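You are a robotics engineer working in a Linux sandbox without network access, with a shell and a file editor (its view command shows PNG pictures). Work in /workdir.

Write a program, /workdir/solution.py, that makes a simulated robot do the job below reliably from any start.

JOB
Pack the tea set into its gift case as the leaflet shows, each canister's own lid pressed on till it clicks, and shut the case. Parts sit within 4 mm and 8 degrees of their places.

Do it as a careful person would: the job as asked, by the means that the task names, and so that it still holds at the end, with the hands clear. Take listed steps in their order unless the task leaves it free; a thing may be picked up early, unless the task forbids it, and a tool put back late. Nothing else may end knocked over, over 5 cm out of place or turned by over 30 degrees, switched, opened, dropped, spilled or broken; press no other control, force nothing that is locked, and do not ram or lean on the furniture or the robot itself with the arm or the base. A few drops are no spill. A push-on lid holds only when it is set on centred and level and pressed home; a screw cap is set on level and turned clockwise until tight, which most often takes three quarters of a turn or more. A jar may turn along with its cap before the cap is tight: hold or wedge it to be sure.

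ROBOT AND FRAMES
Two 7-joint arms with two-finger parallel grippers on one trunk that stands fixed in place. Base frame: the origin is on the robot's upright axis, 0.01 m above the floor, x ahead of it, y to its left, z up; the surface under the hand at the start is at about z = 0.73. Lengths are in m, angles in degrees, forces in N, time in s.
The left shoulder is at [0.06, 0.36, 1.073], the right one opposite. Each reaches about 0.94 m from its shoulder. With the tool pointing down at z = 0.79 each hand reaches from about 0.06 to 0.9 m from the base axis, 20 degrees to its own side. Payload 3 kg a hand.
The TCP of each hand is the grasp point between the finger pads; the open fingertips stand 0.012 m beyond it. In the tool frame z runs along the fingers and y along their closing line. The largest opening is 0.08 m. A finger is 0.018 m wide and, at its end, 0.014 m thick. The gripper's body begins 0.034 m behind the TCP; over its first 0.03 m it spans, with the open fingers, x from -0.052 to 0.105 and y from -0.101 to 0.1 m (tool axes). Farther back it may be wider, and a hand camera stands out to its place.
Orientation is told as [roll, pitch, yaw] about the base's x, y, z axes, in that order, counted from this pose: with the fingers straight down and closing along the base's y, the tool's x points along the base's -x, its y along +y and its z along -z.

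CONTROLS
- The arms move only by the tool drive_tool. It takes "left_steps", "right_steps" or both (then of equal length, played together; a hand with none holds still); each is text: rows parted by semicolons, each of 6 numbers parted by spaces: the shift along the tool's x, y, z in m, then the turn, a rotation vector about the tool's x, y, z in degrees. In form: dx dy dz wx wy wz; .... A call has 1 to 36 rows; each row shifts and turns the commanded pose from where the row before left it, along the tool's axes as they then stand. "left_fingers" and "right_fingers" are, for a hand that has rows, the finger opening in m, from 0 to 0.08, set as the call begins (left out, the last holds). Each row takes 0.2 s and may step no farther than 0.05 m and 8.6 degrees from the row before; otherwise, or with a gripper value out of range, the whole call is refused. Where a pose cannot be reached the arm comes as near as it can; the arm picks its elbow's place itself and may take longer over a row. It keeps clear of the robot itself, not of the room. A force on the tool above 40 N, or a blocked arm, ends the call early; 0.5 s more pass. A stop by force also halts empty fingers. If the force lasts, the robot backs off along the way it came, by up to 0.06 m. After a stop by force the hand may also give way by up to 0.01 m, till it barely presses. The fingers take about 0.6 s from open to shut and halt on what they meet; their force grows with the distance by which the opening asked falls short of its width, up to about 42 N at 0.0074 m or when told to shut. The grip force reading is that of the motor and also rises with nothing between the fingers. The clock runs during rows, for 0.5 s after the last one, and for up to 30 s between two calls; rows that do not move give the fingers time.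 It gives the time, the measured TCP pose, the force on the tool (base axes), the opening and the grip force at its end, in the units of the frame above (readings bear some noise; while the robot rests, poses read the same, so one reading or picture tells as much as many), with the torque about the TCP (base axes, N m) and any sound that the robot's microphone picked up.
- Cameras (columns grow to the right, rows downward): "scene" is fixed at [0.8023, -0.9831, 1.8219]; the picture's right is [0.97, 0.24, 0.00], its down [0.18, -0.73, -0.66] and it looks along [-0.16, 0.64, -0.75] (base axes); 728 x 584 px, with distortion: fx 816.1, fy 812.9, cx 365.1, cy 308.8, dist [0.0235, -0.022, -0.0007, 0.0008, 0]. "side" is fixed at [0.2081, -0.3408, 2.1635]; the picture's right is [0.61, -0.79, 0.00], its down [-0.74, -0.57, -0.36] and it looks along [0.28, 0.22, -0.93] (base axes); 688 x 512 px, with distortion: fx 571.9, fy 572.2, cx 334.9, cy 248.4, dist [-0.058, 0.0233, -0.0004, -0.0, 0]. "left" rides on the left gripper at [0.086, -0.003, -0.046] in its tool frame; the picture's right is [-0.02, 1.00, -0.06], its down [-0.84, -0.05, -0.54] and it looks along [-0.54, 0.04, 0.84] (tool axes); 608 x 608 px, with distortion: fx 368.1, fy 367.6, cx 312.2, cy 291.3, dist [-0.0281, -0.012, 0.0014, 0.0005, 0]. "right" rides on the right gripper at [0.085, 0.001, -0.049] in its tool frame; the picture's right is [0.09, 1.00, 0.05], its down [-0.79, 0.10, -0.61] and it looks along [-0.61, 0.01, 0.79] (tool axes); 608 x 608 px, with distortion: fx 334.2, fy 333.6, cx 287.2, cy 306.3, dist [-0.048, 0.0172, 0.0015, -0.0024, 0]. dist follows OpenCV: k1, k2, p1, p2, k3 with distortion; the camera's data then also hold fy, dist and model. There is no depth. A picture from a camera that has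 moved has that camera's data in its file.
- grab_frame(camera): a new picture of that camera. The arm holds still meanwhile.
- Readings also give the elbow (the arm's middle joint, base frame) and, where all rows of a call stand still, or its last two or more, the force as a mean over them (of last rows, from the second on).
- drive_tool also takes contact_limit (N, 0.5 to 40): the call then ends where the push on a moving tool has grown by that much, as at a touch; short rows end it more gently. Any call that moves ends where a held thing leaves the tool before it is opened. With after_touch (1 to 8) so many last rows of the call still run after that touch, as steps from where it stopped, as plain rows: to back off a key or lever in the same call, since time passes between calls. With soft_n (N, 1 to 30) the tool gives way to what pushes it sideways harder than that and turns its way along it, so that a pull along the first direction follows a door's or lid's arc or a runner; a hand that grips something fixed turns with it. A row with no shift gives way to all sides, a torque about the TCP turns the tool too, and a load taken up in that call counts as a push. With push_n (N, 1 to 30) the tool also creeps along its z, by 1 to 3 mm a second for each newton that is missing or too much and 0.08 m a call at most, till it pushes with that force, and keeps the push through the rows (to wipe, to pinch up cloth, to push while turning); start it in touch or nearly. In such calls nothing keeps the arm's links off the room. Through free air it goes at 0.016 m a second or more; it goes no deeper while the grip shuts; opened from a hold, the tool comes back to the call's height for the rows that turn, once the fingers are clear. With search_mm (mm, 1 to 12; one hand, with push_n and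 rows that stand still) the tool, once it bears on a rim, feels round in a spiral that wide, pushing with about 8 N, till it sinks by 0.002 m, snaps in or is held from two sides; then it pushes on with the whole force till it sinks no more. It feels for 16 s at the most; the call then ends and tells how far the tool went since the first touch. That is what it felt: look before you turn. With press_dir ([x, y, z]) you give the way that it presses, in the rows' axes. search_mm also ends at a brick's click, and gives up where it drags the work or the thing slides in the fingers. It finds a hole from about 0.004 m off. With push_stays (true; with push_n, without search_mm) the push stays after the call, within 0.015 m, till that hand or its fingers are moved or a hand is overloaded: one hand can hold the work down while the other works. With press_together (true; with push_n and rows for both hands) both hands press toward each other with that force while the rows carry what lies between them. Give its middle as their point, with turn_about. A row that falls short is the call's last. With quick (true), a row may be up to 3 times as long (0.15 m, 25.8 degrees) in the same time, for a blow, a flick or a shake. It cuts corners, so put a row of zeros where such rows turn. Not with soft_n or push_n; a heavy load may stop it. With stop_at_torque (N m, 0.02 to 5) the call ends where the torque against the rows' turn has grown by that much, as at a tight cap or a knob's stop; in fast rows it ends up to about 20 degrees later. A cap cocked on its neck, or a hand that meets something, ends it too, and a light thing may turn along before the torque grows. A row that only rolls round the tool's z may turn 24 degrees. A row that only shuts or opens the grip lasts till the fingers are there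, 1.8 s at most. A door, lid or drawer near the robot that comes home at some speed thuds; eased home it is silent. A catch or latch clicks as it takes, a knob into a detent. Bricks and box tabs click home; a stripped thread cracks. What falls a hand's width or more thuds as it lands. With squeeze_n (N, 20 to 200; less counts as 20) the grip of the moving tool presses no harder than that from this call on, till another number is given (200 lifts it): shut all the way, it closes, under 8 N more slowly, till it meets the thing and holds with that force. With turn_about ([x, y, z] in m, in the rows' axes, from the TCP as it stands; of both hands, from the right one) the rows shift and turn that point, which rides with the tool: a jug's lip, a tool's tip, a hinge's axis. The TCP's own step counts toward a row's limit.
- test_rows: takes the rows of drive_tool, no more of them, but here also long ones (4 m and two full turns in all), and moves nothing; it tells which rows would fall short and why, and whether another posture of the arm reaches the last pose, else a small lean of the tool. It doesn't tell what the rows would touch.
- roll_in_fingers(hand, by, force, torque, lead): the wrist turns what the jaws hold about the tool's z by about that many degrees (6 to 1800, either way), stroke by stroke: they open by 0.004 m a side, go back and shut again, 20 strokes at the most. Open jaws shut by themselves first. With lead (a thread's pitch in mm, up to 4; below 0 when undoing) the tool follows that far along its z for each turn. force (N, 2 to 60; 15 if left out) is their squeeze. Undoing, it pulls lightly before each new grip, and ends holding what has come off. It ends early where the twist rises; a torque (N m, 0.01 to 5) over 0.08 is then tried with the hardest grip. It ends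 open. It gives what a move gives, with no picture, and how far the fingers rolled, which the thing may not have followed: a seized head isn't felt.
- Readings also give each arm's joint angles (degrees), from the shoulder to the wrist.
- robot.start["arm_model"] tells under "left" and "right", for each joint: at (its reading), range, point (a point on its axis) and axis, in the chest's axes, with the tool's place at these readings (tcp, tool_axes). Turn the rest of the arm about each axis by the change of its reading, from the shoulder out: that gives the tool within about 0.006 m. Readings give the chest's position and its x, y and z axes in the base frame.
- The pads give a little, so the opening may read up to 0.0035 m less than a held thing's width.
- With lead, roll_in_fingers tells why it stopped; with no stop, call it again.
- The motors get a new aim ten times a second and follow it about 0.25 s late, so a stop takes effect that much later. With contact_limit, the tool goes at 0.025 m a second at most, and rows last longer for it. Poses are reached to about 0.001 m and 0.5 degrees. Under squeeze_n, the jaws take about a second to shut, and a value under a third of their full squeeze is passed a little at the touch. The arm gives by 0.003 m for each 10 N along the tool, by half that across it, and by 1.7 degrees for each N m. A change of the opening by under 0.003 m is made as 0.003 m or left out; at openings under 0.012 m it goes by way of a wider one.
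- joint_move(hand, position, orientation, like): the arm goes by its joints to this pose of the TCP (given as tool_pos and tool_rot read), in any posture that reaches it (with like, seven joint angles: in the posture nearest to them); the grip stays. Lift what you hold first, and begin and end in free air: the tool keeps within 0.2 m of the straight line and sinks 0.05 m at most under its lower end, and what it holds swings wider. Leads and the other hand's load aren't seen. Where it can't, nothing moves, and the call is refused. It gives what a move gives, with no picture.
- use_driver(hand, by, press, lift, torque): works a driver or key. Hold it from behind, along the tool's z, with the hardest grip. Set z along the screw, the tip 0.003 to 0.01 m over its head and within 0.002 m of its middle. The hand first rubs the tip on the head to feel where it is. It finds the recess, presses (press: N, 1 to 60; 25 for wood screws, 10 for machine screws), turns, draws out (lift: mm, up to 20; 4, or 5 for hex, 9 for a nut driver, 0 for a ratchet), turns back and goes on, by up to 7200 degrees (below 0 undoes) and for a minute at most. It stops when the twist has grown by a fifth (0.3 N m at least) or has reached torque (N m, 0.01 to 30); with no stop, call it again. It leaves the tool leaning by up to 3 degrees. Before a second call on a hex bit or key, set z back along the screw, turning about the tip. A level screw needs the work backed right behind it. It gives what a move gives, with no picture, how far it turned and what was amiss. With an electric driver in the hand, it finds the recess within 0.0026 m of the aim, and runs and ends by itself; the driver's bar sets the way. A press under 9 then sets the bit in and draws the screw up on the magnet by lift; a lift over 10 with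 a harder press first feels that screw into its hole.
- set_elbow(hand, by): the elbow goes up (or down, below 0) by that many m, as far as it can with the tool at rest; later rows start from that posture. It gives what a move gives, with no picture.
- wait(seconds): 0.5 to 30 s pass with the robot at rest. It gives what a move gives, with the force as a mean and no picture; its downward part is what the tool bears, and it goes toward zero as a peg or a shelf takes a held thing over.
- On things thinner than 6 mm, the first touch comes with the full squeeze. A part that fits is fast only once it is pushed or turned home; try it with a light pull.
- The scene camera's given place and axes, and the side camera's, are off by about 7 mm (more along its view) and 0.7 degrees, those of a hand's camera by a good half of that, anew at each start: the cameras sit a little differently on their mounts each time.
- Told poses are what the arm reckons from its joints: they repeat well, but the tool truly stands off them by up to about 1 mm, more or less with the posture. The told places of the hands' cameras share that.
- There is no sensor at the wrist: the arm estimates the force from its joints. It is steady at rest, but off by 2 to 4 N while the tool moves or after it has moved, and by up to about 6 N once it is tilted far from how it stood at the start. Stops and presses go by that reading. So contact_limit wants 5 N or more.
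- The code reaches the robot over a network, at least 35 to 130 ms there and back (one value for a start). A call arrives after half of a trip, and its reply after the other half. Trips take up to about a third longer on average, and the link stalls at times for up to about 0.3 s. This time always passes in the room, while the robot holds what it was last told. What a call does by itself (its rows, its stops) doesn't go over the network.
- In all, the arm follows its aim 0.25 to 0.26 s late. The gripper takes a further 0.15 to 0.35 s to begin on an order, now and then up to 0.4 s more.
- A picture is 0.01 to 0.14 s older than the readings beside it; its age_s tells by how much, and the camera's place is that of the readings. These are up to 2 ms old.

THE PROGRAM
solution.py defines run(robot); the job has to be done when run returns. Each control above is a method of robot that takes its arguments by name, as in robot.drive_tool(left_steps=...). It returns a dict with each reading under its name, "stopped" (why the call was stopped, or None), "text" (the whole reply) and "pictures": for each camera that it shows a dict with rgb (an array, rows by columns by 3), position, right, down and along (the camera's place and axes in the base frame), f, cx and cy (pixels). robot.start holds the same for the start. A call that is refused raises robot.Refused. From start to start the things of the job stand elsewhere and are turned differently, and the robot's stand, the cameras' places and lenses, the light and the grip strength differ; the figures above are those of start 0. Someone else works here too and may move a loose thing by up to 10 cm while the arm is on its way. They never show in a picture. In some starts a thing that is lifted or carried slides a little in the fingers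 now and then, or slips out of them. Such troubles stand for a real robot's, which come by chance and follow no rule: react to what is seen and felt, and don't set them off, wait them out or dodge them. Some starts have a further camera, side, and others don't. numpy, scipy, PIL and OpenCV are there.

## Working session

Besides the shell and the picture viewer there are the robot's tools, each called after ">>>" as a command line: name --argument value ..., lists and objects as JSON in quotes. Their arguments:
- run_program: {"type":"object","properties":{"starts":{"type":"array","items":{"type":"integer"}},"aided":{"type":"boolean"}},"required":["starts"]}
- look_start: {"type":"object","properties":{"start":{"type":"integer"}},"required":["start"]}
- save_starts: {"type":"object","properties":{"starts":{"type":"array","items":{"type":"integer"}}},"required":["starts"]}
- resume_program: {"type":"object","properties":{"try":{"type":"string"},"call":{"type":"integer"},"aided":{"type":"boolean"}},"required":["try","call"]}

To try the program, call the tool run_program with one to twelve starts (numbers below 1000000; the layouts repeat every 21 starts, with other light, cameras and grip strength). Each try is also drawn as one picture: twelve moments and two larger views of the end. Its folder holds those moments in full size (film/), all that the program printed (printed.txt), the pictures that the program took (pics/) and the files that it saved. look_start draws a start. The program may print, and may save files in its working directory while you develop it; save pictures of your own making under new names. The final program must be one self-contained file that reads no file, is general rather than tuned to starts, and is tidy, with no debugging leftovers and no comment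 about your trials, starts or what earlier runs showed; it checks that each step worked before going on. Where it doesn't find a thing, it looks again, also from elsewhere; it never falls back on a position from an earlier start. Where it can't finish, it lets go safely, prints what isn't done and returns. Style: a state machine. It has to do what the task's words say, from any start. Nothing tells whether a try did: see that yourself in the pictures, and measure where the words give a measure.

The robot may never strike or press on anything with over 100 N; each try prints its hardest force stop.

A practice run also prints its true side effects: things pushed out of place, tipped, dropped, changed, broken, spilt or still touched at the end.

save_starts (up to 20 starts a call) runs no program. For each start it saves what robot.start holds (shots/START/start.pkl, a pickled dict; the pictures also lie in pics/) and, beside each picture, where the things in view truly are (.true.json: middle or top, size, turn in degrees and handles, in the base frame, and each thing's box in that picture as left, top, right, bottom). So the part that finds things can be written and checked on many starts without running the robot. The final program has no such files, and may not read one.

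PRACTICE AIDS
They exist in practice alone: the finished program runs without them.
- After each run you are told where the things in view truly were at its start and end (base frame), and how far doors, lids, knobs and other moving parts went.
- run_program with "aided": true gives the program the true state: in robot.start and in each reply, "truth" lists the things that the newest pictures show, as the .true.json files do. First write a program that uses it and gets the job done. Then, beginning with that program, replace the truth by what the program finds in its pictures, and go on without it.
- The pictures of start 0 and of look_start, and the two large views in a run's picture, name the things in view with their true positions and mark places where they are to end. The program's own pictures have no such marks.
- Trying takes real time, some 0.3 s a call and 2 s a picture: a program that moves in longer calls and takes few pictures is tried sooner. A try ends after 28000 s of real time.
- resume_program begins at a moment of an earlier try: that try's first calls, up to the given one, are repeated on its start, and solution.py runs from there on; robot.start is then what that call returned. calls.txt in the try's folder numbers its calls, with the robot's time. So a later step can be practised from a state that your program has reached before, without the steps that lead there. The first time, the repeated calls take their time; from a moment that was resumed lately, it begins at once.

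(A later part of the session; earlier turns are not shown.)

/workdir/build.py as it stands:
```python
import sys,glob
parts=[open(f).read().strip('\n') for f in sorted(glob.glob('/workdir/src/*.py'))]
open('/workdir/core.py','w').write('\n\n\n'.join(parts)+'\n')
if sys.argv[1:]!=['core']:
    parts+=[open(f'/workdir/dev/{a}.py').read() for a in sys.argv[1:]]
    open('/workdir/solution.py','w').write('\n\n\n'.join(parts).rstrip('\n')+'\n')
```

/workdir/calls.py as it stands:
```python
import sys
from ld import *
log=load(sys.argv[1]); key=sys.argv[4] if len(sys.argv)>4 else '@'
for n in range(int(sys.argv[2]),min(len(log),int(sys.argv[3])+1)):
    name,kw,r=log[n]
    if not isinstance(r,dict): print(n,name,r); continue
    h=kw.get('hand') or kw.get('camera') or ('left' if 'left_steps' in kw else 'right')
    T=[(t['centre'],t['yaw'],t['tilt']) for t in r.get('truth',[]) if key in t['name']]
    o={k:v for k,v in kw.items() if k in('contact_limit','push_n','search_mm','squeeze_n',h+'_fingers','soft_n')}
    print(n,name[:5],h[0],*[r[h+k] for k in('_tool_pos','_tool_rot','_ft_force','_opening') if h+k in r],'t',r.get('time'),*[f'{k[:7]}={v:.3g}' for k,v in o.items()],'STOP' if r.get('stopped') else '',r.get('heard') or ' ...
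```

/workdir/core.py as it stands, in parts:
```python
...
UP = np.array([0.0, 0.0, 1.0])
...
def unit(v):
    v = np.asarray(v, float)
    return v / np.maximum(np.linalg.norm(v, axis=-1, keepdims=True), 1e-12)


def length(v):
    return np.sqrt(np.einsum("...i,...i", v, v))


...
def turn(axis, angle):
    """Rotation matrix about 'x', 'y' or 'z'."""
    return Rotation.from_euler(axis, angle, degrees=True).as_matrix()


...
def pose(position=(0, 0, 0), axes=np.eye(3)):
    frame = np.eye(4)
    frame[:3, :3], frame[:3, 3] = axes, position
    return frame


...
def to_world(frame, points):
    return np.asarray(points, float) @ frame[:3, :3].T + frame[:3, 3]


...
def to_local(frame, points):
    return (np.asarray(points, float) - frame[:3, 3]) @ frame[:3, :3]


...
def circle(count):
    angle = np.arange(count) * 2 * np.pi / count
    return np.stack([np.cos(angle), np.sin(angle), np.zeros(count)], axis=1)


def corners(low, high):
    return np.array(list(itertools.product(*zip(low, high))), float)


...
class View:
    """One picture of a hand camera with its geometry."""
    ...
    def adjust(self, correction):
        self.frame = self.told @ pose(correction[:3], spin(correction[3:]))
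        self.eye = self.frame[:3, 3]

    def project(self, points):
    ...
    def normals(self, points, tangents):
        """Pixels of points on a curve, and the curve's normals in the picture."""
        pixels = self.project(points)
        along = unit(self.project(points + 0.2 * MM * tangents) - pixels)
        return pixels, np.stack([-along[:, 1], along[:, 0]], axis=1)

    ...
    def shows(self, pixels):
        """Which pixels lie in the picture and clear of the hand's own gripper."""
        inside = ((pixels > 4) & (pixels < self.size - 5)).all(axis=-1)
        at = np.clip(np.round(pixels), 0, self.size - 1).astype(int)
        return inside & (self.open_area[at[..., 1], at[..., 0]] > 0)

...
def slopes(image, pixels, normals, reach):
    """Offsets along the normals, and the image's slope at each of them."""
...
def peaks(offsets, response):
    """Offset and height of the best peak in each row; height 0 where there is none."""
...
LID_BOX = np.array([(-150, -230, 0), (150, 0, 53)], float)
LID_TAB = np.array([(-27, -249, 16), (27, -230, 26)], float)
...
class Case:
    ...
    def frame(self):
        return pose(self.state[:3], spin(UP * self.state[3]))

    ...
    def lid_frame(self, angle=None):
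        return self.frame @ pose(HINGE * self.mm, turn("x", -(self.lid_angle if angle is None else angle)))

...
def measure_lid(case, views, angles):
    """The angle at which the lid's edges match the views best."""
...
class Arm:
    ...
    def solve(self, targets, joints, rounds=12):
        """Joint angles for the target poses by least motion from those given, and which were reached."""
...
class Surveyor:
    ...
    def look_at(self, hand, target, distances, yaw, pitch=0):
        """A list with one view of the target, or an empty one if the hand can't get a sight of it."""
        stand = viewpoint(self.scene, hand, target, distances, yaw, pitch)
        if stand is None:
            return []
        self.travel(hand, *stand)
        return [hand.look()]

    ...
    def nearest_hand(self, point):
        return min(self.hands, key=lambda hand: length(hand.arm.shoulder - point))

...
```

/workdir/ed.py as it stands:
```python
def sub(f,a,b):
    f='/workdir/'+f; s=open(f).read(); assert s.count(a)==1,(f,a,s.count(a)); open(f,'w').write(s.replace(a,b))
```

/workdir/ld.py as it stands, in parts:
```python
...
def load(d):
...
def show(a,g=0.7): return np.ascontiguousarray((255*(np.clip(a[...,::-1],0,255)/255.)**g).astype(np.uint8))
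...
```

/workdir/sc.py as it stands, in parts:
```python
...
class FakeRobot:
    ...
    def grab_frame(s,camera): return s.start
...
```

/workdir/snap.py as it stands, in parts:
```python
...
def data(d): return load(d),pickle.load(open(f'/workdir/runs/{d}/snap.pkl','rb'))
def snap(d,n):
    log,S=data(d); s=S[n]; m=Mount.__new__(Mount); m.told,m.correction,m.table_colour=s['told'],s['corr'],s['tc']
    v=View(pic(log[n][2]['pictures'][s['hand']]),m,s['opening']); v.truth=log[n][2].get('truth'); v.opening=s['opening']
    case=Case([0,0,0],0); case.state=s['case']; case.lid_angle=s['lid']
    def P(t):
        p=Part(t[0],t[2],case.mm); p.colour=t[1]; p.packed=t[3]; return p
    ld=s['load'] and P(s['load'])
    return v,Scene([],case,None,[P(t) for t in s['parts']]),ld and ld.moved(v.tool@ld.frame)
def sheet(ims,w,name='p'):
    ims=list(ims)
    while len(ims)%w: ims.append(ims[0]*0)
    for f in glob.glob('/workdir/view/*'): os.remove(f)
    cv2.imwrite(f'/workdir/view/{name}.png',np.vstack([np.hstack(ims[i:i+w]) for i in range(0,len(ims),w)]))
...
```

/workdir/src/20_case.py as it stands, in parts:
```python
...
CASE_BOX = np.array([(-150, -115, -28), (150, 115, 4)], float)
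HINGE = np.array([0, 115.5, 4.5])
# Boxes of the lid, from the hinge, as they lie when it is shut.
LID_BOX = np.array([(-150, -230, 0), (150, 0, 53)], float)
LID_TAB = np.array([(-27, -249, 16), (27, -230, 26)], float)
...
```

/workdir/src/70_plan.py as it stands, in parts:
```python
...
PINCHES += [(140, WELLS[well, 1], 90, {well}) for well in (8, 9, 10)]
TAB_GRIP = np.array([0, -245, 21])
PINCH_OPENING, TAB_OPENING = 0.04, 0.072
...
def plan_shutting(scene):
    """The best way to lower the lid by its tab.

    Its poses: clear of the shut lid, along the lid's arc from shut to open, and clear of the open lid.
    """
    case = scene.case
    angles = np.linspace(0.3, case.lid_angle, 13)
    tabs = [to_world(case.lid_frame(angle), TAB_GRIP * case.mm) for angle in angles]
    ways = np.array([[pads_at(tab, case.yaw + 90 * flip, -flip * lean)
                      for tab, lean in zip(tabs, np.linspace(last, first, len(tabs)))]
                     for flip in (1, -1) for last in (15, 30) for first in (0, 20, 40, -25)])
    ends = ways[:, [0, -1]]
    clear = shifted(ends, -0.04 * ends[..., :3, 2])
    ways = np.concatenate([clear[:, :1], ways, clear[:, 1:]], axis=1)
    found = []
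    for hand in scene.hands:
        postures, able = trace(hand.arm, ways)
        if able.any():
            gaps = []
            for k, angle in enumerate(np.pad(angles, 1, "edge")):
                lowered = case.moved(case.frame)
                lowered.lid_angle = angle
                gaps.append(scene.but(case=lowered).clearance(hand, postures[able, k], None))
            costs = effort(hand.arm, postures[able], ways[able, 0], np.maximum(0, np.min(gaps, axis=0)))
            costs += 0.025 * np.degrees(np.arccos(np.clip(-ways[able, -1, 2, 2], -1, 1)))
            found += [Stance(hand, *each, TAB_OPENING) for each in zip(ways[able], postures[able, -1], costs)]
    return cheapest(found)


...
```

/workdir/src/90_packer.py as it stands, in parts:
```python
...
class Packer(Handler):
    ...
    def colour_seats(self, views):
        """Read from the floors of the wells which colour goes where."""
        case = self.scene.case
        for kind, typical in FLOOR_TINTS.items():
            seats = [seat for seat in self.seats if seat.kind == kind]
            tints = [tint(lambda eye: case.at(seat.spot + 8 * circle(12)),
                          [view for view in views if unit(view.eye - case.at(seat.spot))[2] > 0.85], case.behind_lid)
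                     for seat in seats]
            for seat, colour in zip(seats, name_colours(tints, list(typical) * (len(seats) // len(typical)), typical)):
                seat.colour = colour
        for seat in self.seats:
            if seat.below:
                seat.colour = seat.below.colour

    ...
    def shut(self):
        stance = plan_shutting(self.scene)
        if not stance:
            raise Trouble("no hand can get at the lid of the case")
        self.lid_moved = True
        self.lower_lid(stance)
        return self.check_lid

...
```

```bash
cd /workdir && python3 calls.py 020_start43 469 477 "case" | cut -c1-230; for s in 44 45 46 47 48; do n=$(grep "== shut" runs/020_start$s/out.txt | cut -d' ' -f1); python3 calls.py 020_start$s $n $((n+13)) "case" | grep -A3 squeeze | cut -c1-200; grep " lid " runs/020_start$s/out.txt | grep -v -e fit -e PICK -e sight -e sits -e SLID| tail -1; done;  grep "  lid " runs/020_start43/out.txt
```

```text
469 drive l [0.5544, 0.3675, 1.0573] [0.2, 0.0, -105.6] [1.3, -1.0, -1.6] 0.0726 t 817.0 left_fi=0.072   ([0.499, 0.17, 0.751], -15.0, 0)
470 drive l [0.5543, 0.3675, 1.0167] [0.2, 0.0, -105.6] [0.9, -0.7, -1.5] 0.0726 t 819.6 contact=9 left_fi=0.072   ([0.499, 0.17, 0.751], -15.0, 0)
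471 drive l [0.5539, 0.3678, 1.0168] [0.2, 0.0, -105.6] [0.8, -0.7, -0.2] 0.0524 t 821.7 squeeze=20 left_fi=0   ([0.499, 0.17, 0.751], -16.0, 0)
472 drive l [0.4734, 0.0756, 0.9069] [0.1, 11.3, -105.3] [4.5, 4.6, -4.7] 0.0524 t 829.5   ([0.499, 0.169, 0.751], -15.0, 0)
473 drive l [0.4669, 0.0515, 0.8538] [0.0, 13.0, -105.4] [1.2, -1.4, -0.1] 0.0361 t 831.5 STOP thud ([0.499, 0.168, 0.751], -15.0, 0)
474 drive l [0.4668, 0.0515, 0.8538] [0.0, 12.9, -105.4] [1.1, -1.3, 0.1] 0.0722 t 833.1 left_fi=0.072   ([0.499, 0.168, 0.751], -15.0, 0)
475 drive l [0.4641, 0.0415, 0.8925] [0.0, 12.9, -105.4] [1.6, -1.3, -2.1] 0.0722 t 834.3   ([0.499, 0.168, 0.751], -15.0, 0)
476 drive l [0.464, 0.0415, 0.9178] [0.0, 12.9, -105.4] [2.4, -1.7, -1.6] 0.0722 t 835.1   ([0.499, 0.168, 0.751], -15.0, 0)
477 joint l [0.4752, 0.1894, 1.0463] [-0.2, 14.2, -49.6] [0.7, -0.5, -0.9] 0.0722 t 836.6   ([0.499, 0.168, 0.751], -15.0, 0)
546 drive l [0.4263, 0.1643, 1.0228] [-0.1, 0.2, -86.1] [0.5, -0.7, 0.5] 0.0538 t 968.3 squeeze=20 left_fi=0   ([0.44, -0.039, 0.749], 4.0, 0)
547 drive l [0.4479, -0.1413, 0.9041] [-0.1, 11.4, -85.9] [1.1, 6.0, -3.6] 0.0538 t 976.1   ([0.441, -0.04, 0.749], 4.0, 0)
548 drive l [0.4502, -0.1705, 0.833] [-0.2, 13.9, -85.9] [1.5, 5.8, -3.1] 0.0538 t 978.3   ([0.441, -0.04, 0.749], 4.0, 0)
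549 drive l [0.4505, -0.1775, 0.7949] [-0.3, 15.1, -85.9] [0.4, 7.7, 0.1] 0.0538 t 985.5   ([0.441, -0.041, 0.749], 4.0, 0)
173  lid 102.5
515 drive l [0.5773, -0.0174, 1.0236] [-0.1, 0.0, -87.7] [-0.1, -1.8, 3.2] 0.0513 t 935.7 squeeze=20 left_fi=0   ([0.57, 0.178, 0.762], -178.0, 0)
516 drive l [0.5657, 0.2755, 0.911] [0.1, -11.2, -87.8] [-1.2, -5.2, 2.4] 0.0513 t 943.5   ([0.569, 0.178, 0.762], -178.0, 0)
517 drive l [0.564, 0.3039, 0.8413] [0.1, -13.7, -87.7] [1.7, -6.4, 2.8] 0.0513 t 945.8   ([0.569, 0.179, 0.762], -178.0, 0)
518 drive l [0.5641, 0.3098, 0.8068] [0.3, -14.9, -87.7] [-1.4, -9.3, 8.2] 0.0513 t 952.8   ([0.569, 0.179, 0.762], -178.0, 0)
83  lid 102.6
452 drive r [0.4265, -0.2315, 1.0306] [-0.1, 0.1, 63.0] [-1.7, 0.4, 0.6] 0.0534 t 796.1 squeeze=20 right_f=0   ([0.518, -0.052, 0.758], 153.0, 0)
453 drive r [0.565, 0.0382, 0.9117] [-0.1, 11.4, 62.8] [-2.4, -5.3, -3.7] 0.0534 t 803.8   ([0.518, -0.052, 0.758], 153.0, 0)
454 drive r [0.5781, 0.0638, 0.841] [-0.1, 13.8, 62.8] [-2.7, -6.0, -1.5] 0.0534 t 806.0   ([0.518, -0.052, 0.758], 153.0, 0)
455 drive r [0.581, 0.0701, 0.8037] [-0.3, 15.2, 62.8] [-4.4, -7.5, 4.7] 0.0534 t 813.1   ([0.518, -0.051, 0.758], 153.0, 0)
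101  lid 102.2
483 drive l [0.4704, 0.2468, 1.0209] [-0.1, -0.1, -91.3] [-2.4, -1.6, 1.3] 0.0522 t 837.0 squeeze=20 left_fi=0   ([0.467, 0.049, 0.755], -1.0, 0)
484 drive l [0.4655, -0.0504, 0.9053] [0.0, 11.3, -91.1] [-1.4, 5.8, -3.8] 0.0522 t 844.7   ([0.467, 0.048, 0.755], -1.0, 0)
485 drive l [0.4652, -0.0794, 0.8351] [0.0, 13.7, -91.0] [0.8, 5.0, -1.6] 0.0522 t 846.9   ([0.467, 0.048, 0.755], -1.0, 0)
486 drive l [0.4652, -0.0863, 0.7993] [0.2, 14.9, -90.9] [-1.2, 6.8, 3.6] 0.0522 t 853.8   ([0.467, 0.047, 0.755], -1.0, 0)
117  lid 102.5
463 drive r [0.4243, -0.1795, 1.0204] [-0.1, 0.1, 79.7] [0.7, 2.3, 1.6] 0.05 t 788.2 squeeze=20 right_f=0   ([0.458, 0.008, 0.765], 170.0, 0)
464 drive r [0.4744, 0.1026, 0.91] [0.0, 11.4, 79.8] [-0.9, -3.9, -1.1] 0.05 t 796.0   ([0.458, 0.009, 0.765], 170.0, 0)
465 drive r [0.4793, 0.13, 0.8417] [0.0, 13.9, 79.8] [0.8, -3.5, -0.3] 0.05 t 798.1   ([0.458, 0.01, 0.765], 170.0, 0)
466 drive r [0.4806, 0.1365, 0.809] [-0.1, 14.9, 79.7] [-2.2, -5.9, 8.4] 0.05 t 804.9   ([0.458, 0.011, 0.765], 170.0, 0)
98  lid 102.6
32  lid 101.5
52  lid 101.5
73  lid 103.9
```

```bash
cd /workdir && cat > t5.py <<'E'
from snap import *
run='020_start43'
log,S=data(run); print(log[0][2]['truth'][0])
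ns=[n for n in S if n<=73]; s=snap(run,max(m for m in S if m<=90))[1]; c=s.case; print(c.state,c.lid_angle)
c.lid_angle=101.5
tab=to_world(c.lid_frame(),np.array([0,-240,21])*c.mm); ims=[]
for n in ns:
    v=snap(run,n)[0]; v.adjust(S[max(m for m in S if m<=200 and S[m]['hand']==S[n]['hand'])]['corr'])
    u=v.project(tab)
    if not v.shows(u[None])[0]: continue
    k=length(v.eye-tab)*11; A=np.array([[-k,0,165+k*u[0]],[0,-k,165+k*u[1]]]); im=cv2.warpAffine(show(v.rgb,.6),A,(330,330),flags=cv2.INTER_CUBIC)
    for box in (LID_BOX,LID_TAB):
        for a,b in itertools.combinations(corners(*box),2):
            if (a!=b).sum()==1:
                for p in v.project(to_world(c.lid_frame(),np.linspace(a,b,int(length(a-b)/5)+2)*c.mm))@A[:,:2].T+A[:,2]: cv2.circle(im,tuple(np.round(np.clip(p,-999,999)*8).astype(int).tolist()),5,(255,255,0),-1,cv2.LINE_AA,3)
    cv2.putText(im,'%d %s'%(n,np.round(unit(to_local(c.lid_frame(),v.eye)-to_local(c.lid_frame(),tab)),1)),(3,14),0,.45,(255,255,255),1); ims.append(im)
print(len(ims)); sheet(ims[:8],4)
E
python3 t5.py
```

```text
{'name': 'wooden gift case', 'centre': [0.499, 0.17, 0.751], 'size': [0.315, 0.241, 0.034], 'yaw': -16.0, 'tilt': 0, 'foot_top_z': [0.734, 0.768]}
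[ 0.4995  0.1697  0.7643 -0.2726  1.0483] 103.9
0Traceback (most recent call last):
  File "/workdir/t5.py", line 17, in <module>
    print(len(ims)); sheet(ims[:8],4)
                     ~~~~~^^^^^^^^^^^
  File "/workdir/snap.py", line 17, in sheet
    cv2.imwrite(f'/workdir/view/{name}.png',np.vstack([np.hstack(ims[i:i+w]) for i in range(0,len(ims),w)]))
                                            ~~~~~~~~~^^^^^^^^^^^^^^^^^^^^^^^^^^^^^^^^^^^^^^^^^^^^^^^^^^^^^^
    return _nx.concatenate(arrs, 0, dtype=dtype, casting=casting)
           ~~~~~~~~~~~~~~~^^^^^^^^^^^^^^^^^^^^^^^^^^^^^^^^^^^^^^^
ValueError: need at least one array to concatenate
```

View /workdir/view/p.png

```text
The path /workdir/view/p.png does not exist. Please provide a valid path.
```

```bash
cd /workdir && python3 calls.py 020_start43 466 469 | cut -c1-150; cat > solution.py <<'E'
import pickle
def run(robot):
    P=[]
    def go(rows):
        r=robot.drive_tool(left_steps=rows); P.append((r,robot.grab_frame(camera='left')['pictures']['left']))
    go('0 0 0 0 0 0')
    go('0 0 -0.03 0 0 0;0 0 -0.03 0 0 0')
    go('-0.04 0 0 0 0 0;-0.04 0 0 0 0 0')
    go('0.04 0 0 0 0 0;0.04 0 0 0 0 0;0.03 0 0 0 0 0;0.03 0 0.03 0 0 0')
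    go('-0.03 0 -0.03 0 0 0;-0.03 0 0 0 0 0;'+';'.join(['0 0 0 0 0 -15']*4))
    go(';'.join(['0 0 0 0 0 -15']*4))
    pickle.dump(P,open('p.pkl','wb'))
E
```

```text
466 joint l [0.4622, 0.053, 0.9769] [-0.1, 30.0, -105.5] [0.8, 0.1, -2.5] 0.0524 t 812.8  
467 grab_ l t None  
468 joint l [0.5544, 0.3677, 1.0574] [0.3, 0.0, -105.6] [1.6, -1.1, -0.9] 0.0524 t 815.9  
469 drive l [0.5544, 0.3675, 1.0573] [0.2, 0.0, -105.6] [1.3, -1.0, -1.6] 0.0726 t 817.0 left_fi=0.072  
```

>>> resume_program --try "020_start43" --call 469 --aided true

```text
start 43: the program ran to its end; ended at 826 s after 12 calls; force stops 0; side effects: none; picture: runs/021_start43/film.png
truly, at the start (base frame, m): wooden gift case middle [0.499, 0.17, 0.751], turned -16.0 degrees; small clay teapot middle [0.638, 0.552, 0.759], turned -102.0 degrees; small clay lid middle [0.512, 0.439, 0.747], turned -139.0 degrees; green serving beaker middle [0.685, -0.154, 0.763], turned 90.0 degrees; tea strainer middle [0.474, 0.513, 0.749], turned 47.0 degrees; white tasting cup middle [0.72, 0.198, 0.756], turned -59.0 degrees; white tasting cup middle [0.808, 0.272, 0.756], turned 44.0 degrees; white tasting cup middle [0.6, -0.036, 0.756], turned -88.0 degrees; green tasting cup middle [0.801, 0.1, 0.756], turned -151.0 degrees; green tasting cup middle [0.699, -0.066, 0.756], turned 157.0 degrees; green tasting cup middle [0.346, 0.514, 0.756], turned 149.0 degrees; red tea canister middle [0.601, -0.2, 0.765], turned 46.0 degrees; black tea canister middle [0.572, 0.513, 0.765], turned 2.0 degrees; blue tea canister middle [0.567, 0.663, 0.765], turned 165.0 degrees; red canister lid middle [0.394, -0.091, 0.743], turned -23.0 degrees; black canister lid middle [0.84, 0.039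, 0.743], turned -125.0 degrees
truly, at the end (base frame, m): wooden gift case middle [0.499, 0.17, 0.751], turned -15.0 degrees; small clay teapot middle [0.438, 0.257, 0.77], turned -15.0 degrees; small clay lid middle [0.439, 0.257, 0.801], turned 65.0 degrees; green serving beaker middle [0.555, 0.226, 0.773], turned 115.0 degrees; tea strainer middle [0.555, 0.226, 0.797], turned -88.0 degrees; white tasting cup middle [0.457, 0.169, 0.766], turned -55.0 degrees; white tasting cup middle [0.528, 0.148, 0.766], turned 78.0 degrees; white tasting cup middle [0.386, 0.188, 0.766], turned -133.0 degrees; green tasting cup middle [0.438, 0.102, 0.766], turned 153.0 degrees; green tasting cup middle [0.369, 0.122, 0.766], turned 171.0 degrees; green tasting cup middle [0.509, 0.083, 0.766], turned 93.0 degrees; red tea canister middle [0.63, 0.212, 0.775], turned 121.0 degrees; black tea canister middle [0.61, 0.14, 0.775], turned -73.0 degrees; blue tea canister middle [0.59, 0.067, 0.775], turned 80.0 degrees; red canister lid middle [0.63, 0.212, 0.804], turned 32.0 degrees; black canister lid middle [0.61, 0.14, 0.804], turned 39.0 degrees
```

```bash
cd /workdir && cat > t5.py <<'E'
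from snap import *
v0,s,_=snap('020_start43',467); c=s.case
P=pickle.load(open('runs/021_start43/p.pkl','rb')); V=[View(p,v0.mount,.072) for r,p in P]
def draw(v,c,F,boxes):
    im=show(v.rgb,.6)
    for box in boxes:
        for a,b in itertools.combinations(corners(*box),2):
            if (a!=b).sum()==1:
                for p in v.project(to_world(F,np.linspace(a,b,int(length(a-b)/5)+2)*c.mm)): cv2.circle(im,tuple(np.round(np.clip(p,-999,999)*8).astype(int).tolist()),5,(255,255,0),-1,cv2.LINE_AA,3)
    return im[::-1,::-1].copy()
if __name__=='__main__':
    print([measure_lid(c,[v],np.arange(95,110,.2)) for v in V])
    sheet([cv2.resize(draw(v,c,c.lid_frame(102),(LID_BOX,LID_TAB)),(520,520),interpolation=cv2.INTER_AREA) for v in V],3)
E
python3 t5.py
```

```text
[100.80000000000008, 101.6000000000001, 101.40000000000009, 101.6000000000001, 102.0000000000001, 101.6000000000001]
```

View /workdir/view/p.png

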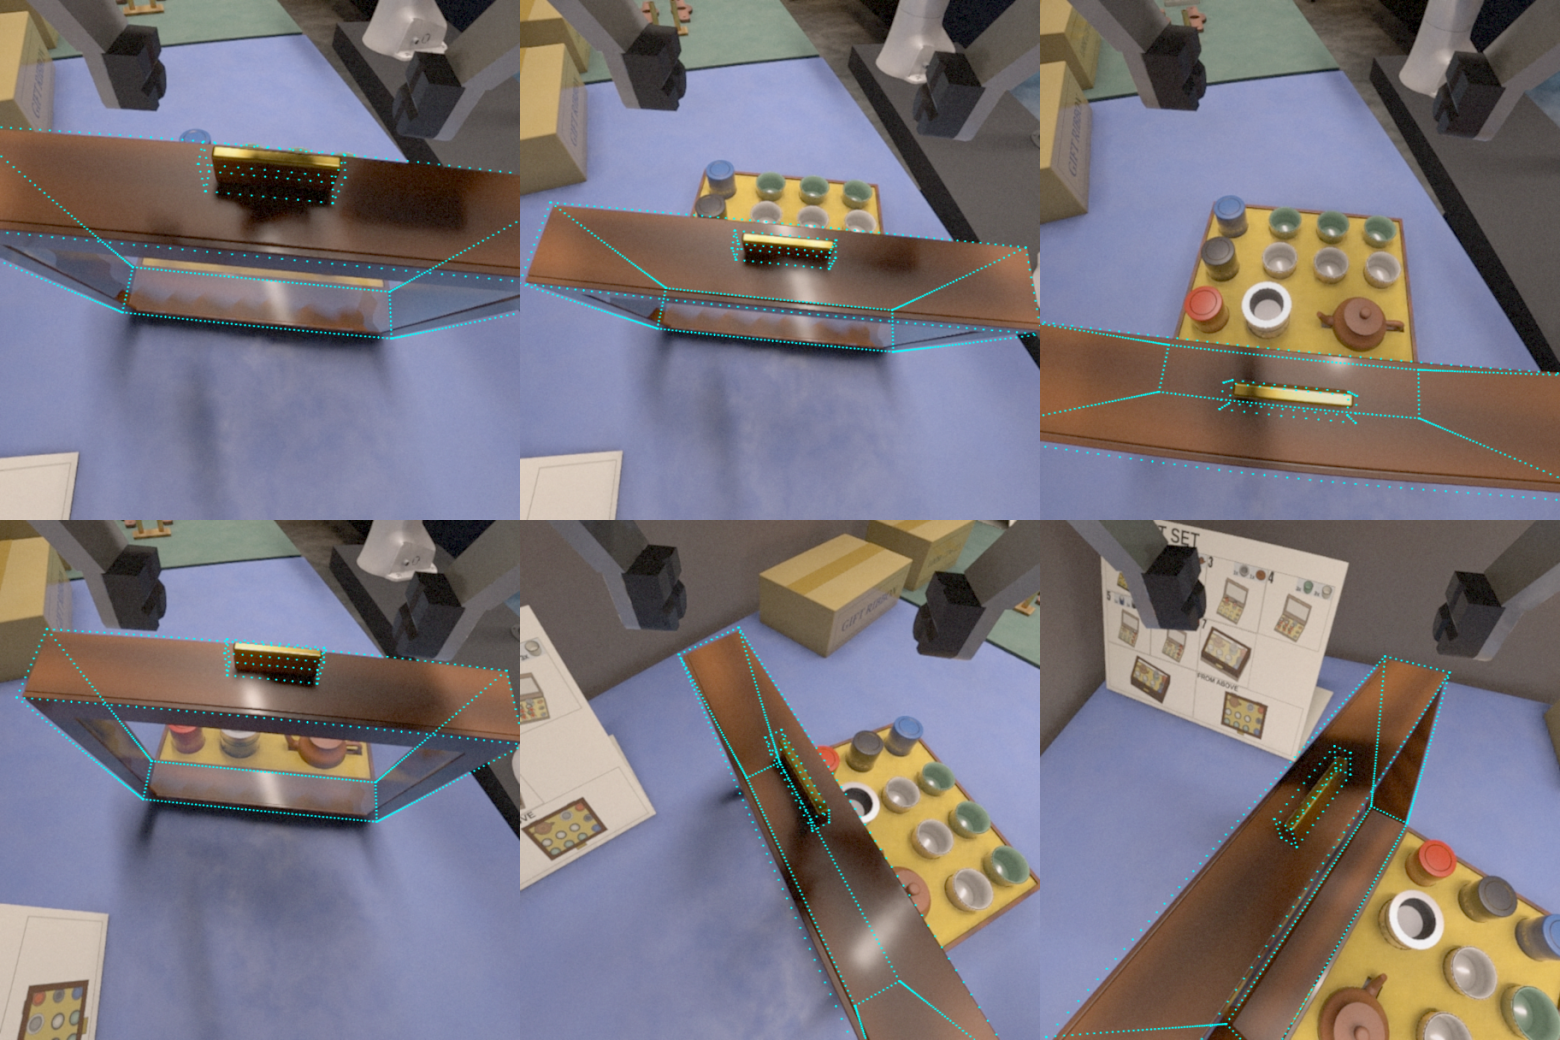

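```bash
cd /workdir && cat > t6.py <<'E'
from t5 import *
np.set_printoptions(precision=2)
def model(x):
    ang,y,z,d,L,w=x; box=np.array([(-w,-L,0),(w,0,d)]); F=c.frame@pose(np.array([0,y,z])*c.mm,turn('x',-ang))
    ls=[(a,b) for a,b in itertools.combinations(corners(*box),2) if (a!=b).sum()==1]
    loc=np.vstack([np.linspace(a,b,22)[1:-1] for a,b in ls]); al=np.repeat([unit(b-a) for a,b in ls],20,axis=0)
    return F,box,loc,al
x=np.array([101.8,115.5,4.5,50,230,150])
for reach in (4,3,2,1.5):
    F,box,loc,al=model(x); M=[]
    for v in V:
        e=to_local(F,v.eye)/c.mm; fac=(((loc==box[0])&(e<box[0]))|((loc==box[1])&(e>box[1]))).sum(1)==1
        px,nm=v.normals(to_world(F,loc*c.mm),al@F[:3,:3].T); o,sl=slopes(v.rgb,px,nm,reach); off,st=peaks(o,length(sl)); ok=v.shows(px)&(st>8)&fac; M.append((v,ok,(px+nm*off[:,None])[ok],nm[ok]))
    def f(x):
        F,box,loc,al=model(x); return np.concatenate([((v.project(to_world(F,loc[ok]*c.mm))-p)*n).sum(1) for v,ok,p,n in M])
    r=least_squares(f,x,loss='cauchy'); x=r.x; print(x,len(r.fun),np.median(abs(r.fun)))
F=to_local(c.frame,to_world(model(x)[0],np.array([0,-x[4],0])*c.mm))/c.mm
R=turn('x',-x[0])[1:,1:]; print('hinge',np.linalg.solve(np.eye(2)-R,F[1:]-R@(-115,4)))
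E
python3 t6.py
```

```text
[102.05 119.04  20.78  50.51 212.48 151.33] 392 0.5132951195341118
[102.13 118.75  20.58  50.66 212.64 151.46] 377 0.40787013975432246
[102.15 118.67  20.55  50.71 212.66 151.57] 336 0.3356751204060729
[102.15 118.65  20.59  50.75 212.58 151.63] 327 0.3231078800597878
hinge [114.82   3.78]
```

```bash
cd /workdir && python3 - <<'E'
from ed import sub
sub('src/20_case.py','HINGE = np.array([0, 115.5, 4.5])','HINGE = np.array([0, 115, 4])')
sub('src/20_case.py','LID_BOX = np.array([(-150, -230, 0), (150, 0, 53)], float)','LID_BOX = np.array([(-151.5, -230, 0), (151.5, 0, 50.7)])')
sub('src/70_plan.py','TAB_GRIP = np.array([0, -245, 21])','TAB_GRIP = np.array([0, -244.5, 19.5])')
sub('src/70_plan.py','np.linspace(0.3, case.lid_angle, 13)','np.linspace(0.5, case.lid_angle, 13)')
sub('src/90_packer.py','''        stance = plan_shutting(self.scene)
        if not stance:''','''        case = self.scene.case
        over_tab = to_world(case.lid_frame(), TAB_GRIP * case.mm) + 0.02 * UP
        views = self.look_at(self.nearest_hand(over_tab), over_tab, (0.16, 0.22, 0.28), case.yaw + 90)
        if views:
            case.lid_angle = measure_lid(case, views, case.lid_angle + np.arange(-4, 4, 0.1))
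        stance = plan_shutting(self.scene)
        if not stance:''')
E
python3 build.py log rec; python3 t5.py
```

```text
[102.2000000000001, 102.2000000000001, 102.2000000000001, 102.2000000000001, 102.2000000000001, 102.2000000000001]
```

>>> run_program --starts '[49,50,51,52,53,54]' --aided true

```text
start 49: the program ran to its end; ended at 1001 s after 566 calls; force stops 0; side effects: none; picture: runs/022_start49/film.png
truly, at the start (base frame, m): wooden gift case middle [0.62, -0.02, 0.746], turned -93.0 degrees; small clay teapot middle [0.464, 0.213, 0.754], turned -1.0 degrees; small clay lid middle [0.584, 0.268, 0.743], turned -157.0 degrees; green serving beaker middle [0.801, 0.261, 0.758], turned -114.0 degrees; tea strainer middle [0.82, 0.177, 0.744], turned 35.0 degrees; white tasting cup middle [0.86, 0.085, 0.751], turned -176.0 degrees; white tasting cup middle [0.706, -0.222, 0.751], turned -38.0 degrees; white tasting cup middle [0.679, 0.229, 0.751], turned 31.0 degrees; green tasting cup middle [0.424, -0.229, 0.751], turned 39.0 degrees; green tasting cup middle [0.458, -0.115, 0.751], turned 30.0 degrees; green tasting cup middle [0.861, 0.006, 0.751], turned 86.0 degrees; red tea canister middle [0.739, -0.324, 0.76], turned -47.0 degrees; black tea canister middle [0.545, -0.232, 0.76], turned 87.0 degrees; blue tea canister middle [0.408, -0.056, 0.76], turned 174.0 degrees; red canister lid middle [0.713, 0.373, 0.738], turned -107.0 degrees; black canister lid middle [0.591, -0.299, 0.738], turned 159.0 degrees
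truly, at the end (base frame, m): wooden gift case middle [0.618, -0.181, 0.746], turned -107.0 degrees; small clay teapot middle [0.704, -0.125, 0.764], turned -107.0 degrees; small clay lid middle [0.705, -0.126, 0.794], turned 26.0 degrees; green serving beaker middle [0.67, -0.238, 0.768], turned 158.0 degrees; tea strainer middle [0.671, -0.239, 0.79], turned -52.0 degrees; white tasting cup middle [0.597, -0.21, 0.761], turned -150.0 degrees; white tasting cup middle [0.618, -0.141, 0.761], turned -66.0 degrees; white tasting cup middle [0.639, -0.073, 0.761], turned -46.0 degrees; green tasting cup middle [0.556, -0.122, 0.761], turned 31.0 degrees; green tasting cup middle [0.576, -0.055, 0.761], turned 33.0 degrees; green tasting cup middle [0.533, -0.189, 0.761], turned -22.0 degrees; red tea canister middle [0.654, -0.309, 0.77], turned -104.0 degrees; black tea canister middle [0.586, -0.287, 0.77], turned 130.0 degrees; blue tea canister middle [0.517, -0.266, 0.77], turned 167.0 degrees; red canister lid middle [0.654, -0.309, 0.797], turned -164.0 degrees; black canister lid middle [0.586, -0.287, 0.797], turned 131.0 degrees

start 50: the program ran to its end; ended at 1041 s after 607 calls; force stops 0; side effects: none; picture: runs/022_start50/film.png
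truly, at the start (base frame, m): wooden gift case middle [0.634, 0.05, 0.752], turned -76.0 degrees; small clay teapot middle [0.427, 0.301, 0.76], turned -15.0 degrees; small clay lid middle [0.611, 0.49, 0.748], turned -103.0 degrees; green serving beaker middle [0.394, 0.162, 0.763], turned -5.0 degrees; tea strainer middle [0.51, -0.225, 0.75], turned 79.0 degrees; white tasting cup middle [0.585, -0.221, 0.756], turned -66.0 degrees; white tasting cup middle [0.473, 0.012, 0.756], turned -32.0 degrees; white tasting cup middle [0.562, 0.333, 0.756], turned 146.0 degrees; green tasting cup middle [0.418, -0.185, 0.756], turned 104.0 degrees; green tasting cup middle [0.878, 0.059, 0.756], turned 144.0 degrees; green tasting cup middle [0.738, 0.375, 0.756], turned -172.0 degrees; red tea canister middle [0.862, 0.149, 0.765], turned 168.0 degrees; black tea canister middle [0.53, 0.45, 0.765], turned 45.0 degrees; blue tea canister middle [0.683, -0.192, 0.765], turned -78.0 degrees; red canister lid middle [0.714, 0.48, 0.744], turned 129.0 degrees; black canister lid middle [0.805, -0.236, 0.744], turned -73.0 degrees
truly, at the end (base frame, m): wooden gift case middle [0.594, 0.051, 0.752], turned -150.0 degrees; small clay teapot middle [0.696, 0.034, 0.77], turned -150.0 degrees; small clay lid middle [0.697, 0.035, 0.8], turned -124.0 degrees; green serving beaker middle [0.595, -0.026, 0.774], turned -115.0 degrees; tea strainer middle [0.596, -0.027, 0.796], turned -70.0 degrees; white tasting cup middle [0.56, 0.045, 0.767], turned 143.0 degrees; white tasting cup middle [0.684, 0.116, 0.767], turned -52.0 degrees; white tasting cup middle [0.622, 0.081, 0.767], turned -174.0 degrees; green tasting cup middle [0.589, 0.139, 0.767], turned 113.0 degrees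; green tasting cup middle [0.527, 0.103, 0.767], turned 39.0 degrees; green tasting cup middle [0.65, 0.174, 0.767], turned 173.0 degrees; red tea canister middle [0.535, -0.069, 0.776], turned 69.0 degrees; black tea canister middle [0.498, -0.004, 0.776], turned 25.0 degrees; blue tea canister middle [0.461, 0.058, 0.776], turned 102.0 degrees; red canister lid middle [0.535, -0.069, 0.803], turned 79.0 degrees; black canister lid middle [0.498, -0.004, 0.803], turned 77.0 degrees

start 51: the program ran to its end; ended at 1021 s after 572 calls; force stops 0; side effects: none; picture: runs/022_start51/film.png
truly, at the start (base frame, m): wooden gift case middle [0.698, -0.014, 0.75], turned 152.0 degrees; small clay teapot middle [0.446, 0.218, 0.758], turned 165.0 degrees; small clay lid middle [0.553, 0.316, 0.747], turned -94.0 degrees; green serving beaker middle [0.829, 0.257, 0.761], turned -51.0 degrees; tea strainer middle [0.737, 0.194, 0.748], turned 89.0 degrees; white tasting cup middle [0.525, 0.388, 0.755], turned -143.0 degrees; white tasting cup middle [0.633, 0.214, 0.755], turned -40.0 degrees; white tasting cup middle [0.686, 0.351, 0.755], turned -173.0 degrees; green tasting cup middle [0.381, -0.16, 0.755], turned -120.0 degrees; green tasting cup middle [0.667, -0.234, 0.755], turned -61.0 degrees; green tasting cup middle [0.428, -0.068, 0.755], turned 169.0 degrees; red tea canister middle [0.496, -0.348, 0.763], turned -111.0 degrees; black tea canister middle [0.937, -0.211, 0.763], turned -112.0 degrees; blue tea canister middle [0.81, 0.377, 0.763], turned 78.0 degrees; red canister lid middle [0.539, -0.233, 0.743], turned -173.0 degrees; black canister lid middle [0.707, -0.288, 0.743], turned -23.0 degrees
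truly, at the end (base frame, m): wooden gift case middle [0.576, 0.145, 0.75], turned -162.0 degrees; small clay teapot middle [0.669, 0.109, 0.768], turned -161.0 degrees; small clay lid middle [0.669, 0.109, 0.797], turned -116.0 degrees; green serving beaker middle [0.56, 0.072, 0.771], turned -84.0 degrees; tea strainer middle [0.56, 0.072, 0.794], turned 70.0 degrees; white tasting cup middle [0.542, 0.147, 0.765], turned -86.0 degrees; white tasting cup middle [0.607, 0.168, 0.765], turned 18.0 degrees; white tasting cup middle [0.674, 0.189, 0.765], turned 174.0 degrees; green tasting cup middle [0.653, 0.249, 0.765], turned -95.0 degrees; green tasting cup middle [0.588, 0.23, 0.765], turned 27.0 degrees; green tasting cup middle [0.523, 0.209, 0.765], turned -73.0 degrees; red tea canister middle [0.494, 0.044, 0.773], turned -64.0 degrees; black tea canister middle [0.471, 0.112, 0.773], turned 114.0 degrees; blue tea canister middle [0.449, 0.18, 0.773], turned -85.0 degrees; red canister lid middle [0.494, 0.044, 0.8], turned -135.0 degrees; black canister lid middle [0.471, 0.112, 0.8], turned 14.0 degrees

start 52: the program ran to its end; ended at 999 s after 552 calls; force stops 0; side effects: none; picture: runs/022_start52/film.png
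truly, at the start (base frame, m): wooden gift case middle [0.811, -0.107, 0.754], turned -1.0 degrees; small clay teapot middle [0.525, 0.091, 0.762], turned -80.0 degrees; small clay lid middle [0.693, 0.124, 0.751], turned 101.0 degrees; green serving beaker middle [0.581, 0.212, 0.765], turned -100.0 degrees; tea strainer middle [0.414, -0.381, 0.752], turned -71.0 degrees; white tasting cup middle [0.776, 0.234, 0.758], turned 14.0 degrees; white tasting cup middle [0.404, -0.096, 0.758], turned 164.0 degrees; white tasting cup middle [0.805, -0.32, 0.758], turned 69.0 degrees; green tasting cup middle [0.668, -0.28, 0.758], turned -161.0 degrees; green tasting cup middle [0.51, -0.011, 0.758], turned 96.0 degrees; green tasting cup middle [0.511, -0.193, 0.758], turned 100.0 degrees; red tea canister middle [0.471, 0.171, 0.767], turned -34.0 degrees; black tea canister middle [0.661, 0.28, 0.767], turned 53.0 degrees; blue tea canister middle [0.6, -0.124, 0.767], turned 112.0 degrees; red canister lid middle [0.621, -0.412, 0.746], turned 82.0 degrees; black canister lid middle [0.6, -0.318, 0.746], turned -121.0 degrees
truly, at the end (base frame, m): wooden gift case middle [0.612, -0.109, 0.754], turned -16.0 degrees; small clay teapot middle [0.555, -0.026, 0.772], turned -15.0 degrees; small clay lid middle [0.554, -0.026, 0.801], turned 35.0 degrees; green serving beaker middle [0.666, -0.057, 0.775], turned 74.0 degrees; tea strainer middle [0.666, -0.056, 0.797], turned -37.0 degrees; white tasting cup middle [0.638, -0.129, 0.768], turned 88.0 degrees; white tasting cup middle [0.506, -0.091, 0.768], turned -152.0 degrees; white tasting cup middle [0.572, -0.109, 0.768], turned 72.0 degrees; green tasting cup middle [0.62, -0.191, 0.768], turned 53.0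 degrees; green tasting cup middle [0.487, -0.152, 0.768], turned 90.0 degrees; green tasting cup middle [0.555, -0.173, 0.768], turned 44.0 degrees; red tea canister middle [0.735, -0.07, 0.777], turned -10.0 degrees; black tea canister middle [0.715, -0.139, 0.777], turned -114.0 degrees; blue tea canister middle [0.696, -0.207, 0.777], turned 117.0 degrees; red canister lid middle [0.735, -0.07, 0.804], turned 116.0 degrees; black canister lid middle [0.715, -0.139, 0.804], turned -147.0 degrees

start 53: the program ran to its end; ended at 1202 s after 681 calls; force stops 0; side effects: none; picture: runs/022_start53/film.png
truly, at the start (base frame, m): wooden gift case middle [0.538, 0.291, 0.765], turned -8.0 degrees; small clay teapot middle [0.583, 0.783, 0.772], turned -94.0 degrees; small clay lid middle [0.48, 0.021, 0.761], turned 42.0 degrees; green serving beaker middle [0.848, 0.249, 0.776], turned -158.0 degrees; tea strainer middle [0.668, 0.604, 0.762], turned -65.0 degrees; white tasting cup middle [0.543, 0.564, 0.769], turned -162.0 degrees; white tasting cup middle [0.823, 0.348, 0.769], turned -171.0 degrees; white tasting cup middle [0.755, 0.486, 0.769], turned -62.0 degrees; green tasting cup middle [0.85, 0.44, 0.769], turned -112.0 degrees; green tasting cup middle [0.547, 0.097, 0.769], turned 0.0 degrees; green tasting cup middle [0.275, 0.532, 0.769], turned -130.0 degrees; red tea canister middle [0.662, 0.06, 0.778], turned 168.0 degrees; black tea canister middle [0.926, 0.258, 0.778], turned 148.0 degrees; blue tea canister middle [0.604, -0.081, 0.778], turned -12.0 degrees; red canister lid middle [0.773, -0.039, 0.757], turned 22.0 degrees; black canister lid middle [0.8, 0.082, 0.757], turned -85.0 degrees
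truly, at the end (base frame, m): wooden gift case middle [0.58, 0.375, 0.765], turned 23.0 degrees; small clay teapot middle [0.48, 0.403, 0.783], turned 23.0 degrees; small clay lid middle [0.48, 0.404, 0.813], turned 116.0 degrees; green serving beaker middle [0.59, 0.452, 0.786], turned -174.0 degrees; tea strainer middle [0.589, 0.452, 0.809], turned 179.0 degrees; white tasting cup middle [0.614, 0.377, 0.779], turned -124.0 degrees; white tasting cup middle [0.483, 0.319, 0.779], turned -138.0 degrees; white tasting cup middle [0.549, 0.348, 0.779], turned 71.0 degrees; green tasting cup middle [0.575, 0.287, 0.779], turned 141.0 degrees; green tasting cup middle [0.511, 0.259, 0.779], turned 33.0 degrees; green tasting cup middle [0.642, 0.316, 0.779], turned 84.0 degrees; red tea canister middle [0.654, 0.487, 0.788], turned -98.0 degrees; black tea canister middle [0.683, 0.421, 0.788], turned -31.0 degrees; blue tea canister middle [0.712, 0.351, 0.788], turned 11.0 degrees; red canister lid middle [0.654, 0.487, 0.816], turned -65.0 degrees; black canister lid middle [0.683, 0.421, 0.816], turned 18.0 degrees

start 54: the program ran to its end; ended at 1089 s after 624 calls; force stops 0; side effects: none; picture: runs/022_start54/film.png
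truly, at the start (base frame, m): wooden gift case middle [0.788, -0.151, 0.751], turned 85.0 degrees; small clay teapot middle [0.49, 0.203, 0.758], turned 25.0 degrees; small clay lid middle [0.741, -0.388, 0.747], turned 154.0 degrees; green serving beaker middle [0.401, -0.272, 0.761], turned -70.0 degrees; tea strainer middle [0.809, 0.241, 0.748], turned 36.0 degrees; white tasting cup middle [0.387, -0.176, 0.755], turned -19.0 degrees; white tasting cup middle [0.664, 0.129, 0.755], turned 52.0 degrees; white tasting cup middle [0.673, 0.283, 0.755], turned -111.0 degrees; green tasting cup middle [0.553, 0.006, 0.755], turned -155.0 degrees; green tasting cup middle [0.558, -0.257, 0.755], turned 75.0 degrees; green tasting cup middle [0.745, 0.089, 0.755], turned -50.0 degrees; red tea canister middle [0.539, -0.14, 0.763], turned 101.0 degrees; black tea canister middle [0.376, -0.002, 0.763], turned -174.0 degrees; blue tea canister middle [0.731, -0.484, 0.763], turned -148.0 degrees; red canister lid middle [0.415, -0.361, 0.743], turned 113.0 degrees; black canister lid middle [0.544, 0.318, 0.743], turned -81.0 degrees
truly, at the end (base frame, m): wooden gift case middle [0.587, 0.09, 0.751], turned -171.0 degrees; small clay teapot middle [0.672, 0.041, 0.768], turned -170.0 degrees; small clay lid middle [0.672, 0.041, 0.796], turned -167.0 degrees; green serving beaker middle [0.562, 0.022, 0.771], turned -31.0 degrees; tea strainer middle [0.561, 0.021, 0.793], turned 15.0 degrees; white tasting cup middle [0.622, 0.107, 0.764], turned 6.0 degrees; white tasting cup middle [0.554, 0.096, 0.764], turned 121.0 degrees; white tasting cup middle [0.688, 0.118, 0.764], turned -72.0 degrees; green tasting cup middle [0.61, 0.17, 0.764], turned -36.0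 degrees; green tasting cup middle [0.545, 0.159, 0.764], turned -166.0 degrees; green tasting cup middle [0.678, 0.18, 0.764], turned -171.0 degrees; red tea canister middle [0.494, 0.005, 0.773], turned 118.0 degrees; black tea canister middle [0.483, 0.072, 0.773], turned -155.0 degrees; red canister lid middle [0.494, 0.005, 0.799], turned 152.0 degrees; black canister lid middle [0.483, 0.072, 0.8], turned -102.0 degrees; blue canister lid middle [0.471, 0.141, 0.799], turned 159.0 degrees
```

```bash
cd /workdir && python3 rep.py 022 2>&1 | cut -c1-200 | head -120
```

```text
--- 022_start49 snaps 3 565 == finish t=998 cpu=160
52 STOCK 16 views 20 []
52 MOVE [ -0. -160.] 15.0 4
78 TROUBLE the black canister is not where it was <black canister left lean 0 cost 0.9>
114 FALLEN ['canister'] 4 [ 458. -182. 745.7] canister [ 460.8 -180.9 759.9] tilt 0.0 ev 168.61 black tea canister [ 0.2 -0.1 0.1] 0
114 MOVE [ -0. -160.] 15.0 2
439 sits [ 1.4 -1.2 -2.1] white cup 4 0.88 yaw 0.18 7.17 <blue canister right lean 12 cost 2.2>
565 LID 0.0
--- 022_start50 snaps 3 606 == finish t=1036 cpu=128
51 STOCK 16 views 20 []
51 MOVE [-40. 0.] 75.0 1
121 ! drive_tool stopped: stopped in row 5 (right hand): the held thing left the tool
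121 ~SLID drive_tool teapot [-2.2 -0.4 56.5] tilt 0 vs 0.2
121 TROUBLE the teapot is not in the fingers <teapot right lean 0 cost 2.7>
162 FALLEN ['teapot'] 4 [438. 310. 749.5] teapot [428.8 301.7 758.4] tilt 0.0 ev 104.71 small clay teapot [-0.8 0.3 1.6] 0
176 sight teapot 0.42 [ 2.2 -0.4 0.1] [-3.2 2.4 1.4] 0
349 sight green cup 0.49 [-2.8 1. -0.1] [ 0.5 0.2 -0.9] 0
363 sight green cup 0.59 [-3.1 0.6 -0. ] [-0.9 0.4 -1. ] 0
606 LID 0.0
--- 022_start51 snaps 3 571 == finish t=1017 cpu=104
51 STOCK 16 views 20 []
51 MOVE [-120. 160.] 45.0 3
130 ! drive_tool stopped: stopped in row 6 (left hand): the held thing left the tool
130 ~SLID drive_tool beaker [ 6.9 -1.4 72.8] tilt 0 vs 0.29
130 TROUBLE the beaker is not in the fingers <beaker left lean -12 cost 2.5>
172 FALLEN ['beaker'] 4 [834. 258. 748.7] beaker [823.7 256.1 760.4] tilt 0.0 ev 110.25 green serving beaker [ 0.3 -0.1 0.6] 0
202 depth [0. 0. 3.2] [2. 0.6 3.8] <teapot left lean 12 cost 2.9>
459 depth [0. 0. 9.9] [ 0. -0.6 0.1] <red lid right lean 0 cost 3.0>
460 ! drive_tool stopped: stopped in row 3 (right hand): it sank and bears again, or is held from two sides
460 searched stopped in row 3 (right hand): it sank and bears again, or is held from two sides
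483 depth [ 0. 0. 10.3] [-0.5 -1.3 0.2] <black lid right lean 0 cost 2.5>
484 ! drive_tool stopped: stopped in row 3 (right hand): it sank and bears again, or is held from two sides
484 searched stopped in row 3 (right hand): it sank and bears again, or is held from two sides
508 depth [ 0. 0. 10.4] [ 0.4 -0.4 -0.2] <blue lid right lean 0 cost 2.5>
509 ! drive_tool stopped: stopped in row 3 (right hand): it sank and bears again, or is held from two sides
509 searched stopped in row 3 (right hand): it sank and bears again, or is held from two sides
571 LID 0.4
--- 022_start52 snaps 3 551 == finish t=995 cpu=61
54 STOCK 16 views 20 []
54 MOVE [-200. 0.] 15.0 4
551 LID 0.0
--- 022_start53 snaps 3 680 == finish t=1199 cpu=117
62 STOCK 16 views 24 []
62 MOVE [40. 80.] 30.0 2
221 TROUBLE the white cup is not where it was <white cup left lean 12 cost 2.0>
259 FALLEN ['cup'] 4 [446. 106. 762.7] cup [437.9 106.2 772. ] tilt 16.33 ev 48.42 white tasting cup [ 5.1 0.8 -3. ] 0
295 sight white cup 0.33 [-1.8 0.8 -0. ] [ 6.9 -0. -4.1] 0
297 sight white cup 0.21 [ 0.8 -0.6 -0.1] [ 6.1 0.5 -4. ] 0
300 ~SLID drive_tool white cup [-7.5 1. 3.4] tilt 0 vs 16.33
306 TROUBLE the white cup is not where it was <white cup right lean 4 cost 0.9>
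343 FALLEN ['cup'] 4 [418. 66. 762.4] cup [414. 65.7 767.7] tilt 0.0 ev 45.22 white tasting cup [ 1. -0.7 1.3] 0
524 TROUBLE the black canister is not where it was <black lid left lean 0 cost 2.7>
567 FALLEN ['lid'] 4 [614. 90. 764.6] lid [615.4 89.8 757.7] tilt 0.0 ev 125.57 black canister lid [ 0.6 0.2 -0.7] 0
680 LID 0.0
--- 022_start54 snaps 2 623 == finish t=1085 cpu=154
54 STOCK 16 views 20 []
54 MOVE [-200. 240.] 105.0 5
380 ! drive_tool stopped: stopped in row 6 (left hand): the held thing left the tool
380 ~SLID drive_tool red canister [-2.5 6.5 79.5] tilt 0 vs 0.0
380 TROUBLE the red canister is not in the fingers <red canister left lean -0 cost 2.2>
417 FALLEN ['canister'] 4 [ 310. -158. 749.3] canister [ 308.1 -165.8 762.2] tilt 0.0 ev 197.39 red tea canister [-0.1 -0.2 0.8] 0
525 ! drive_tool stopped: stopped in row 7 (left hand): the force on the tool changed by as much as was asked; the commanded pose now lies on the row's line, as far along as the tool got heard: snap
623 LID 0.4
```

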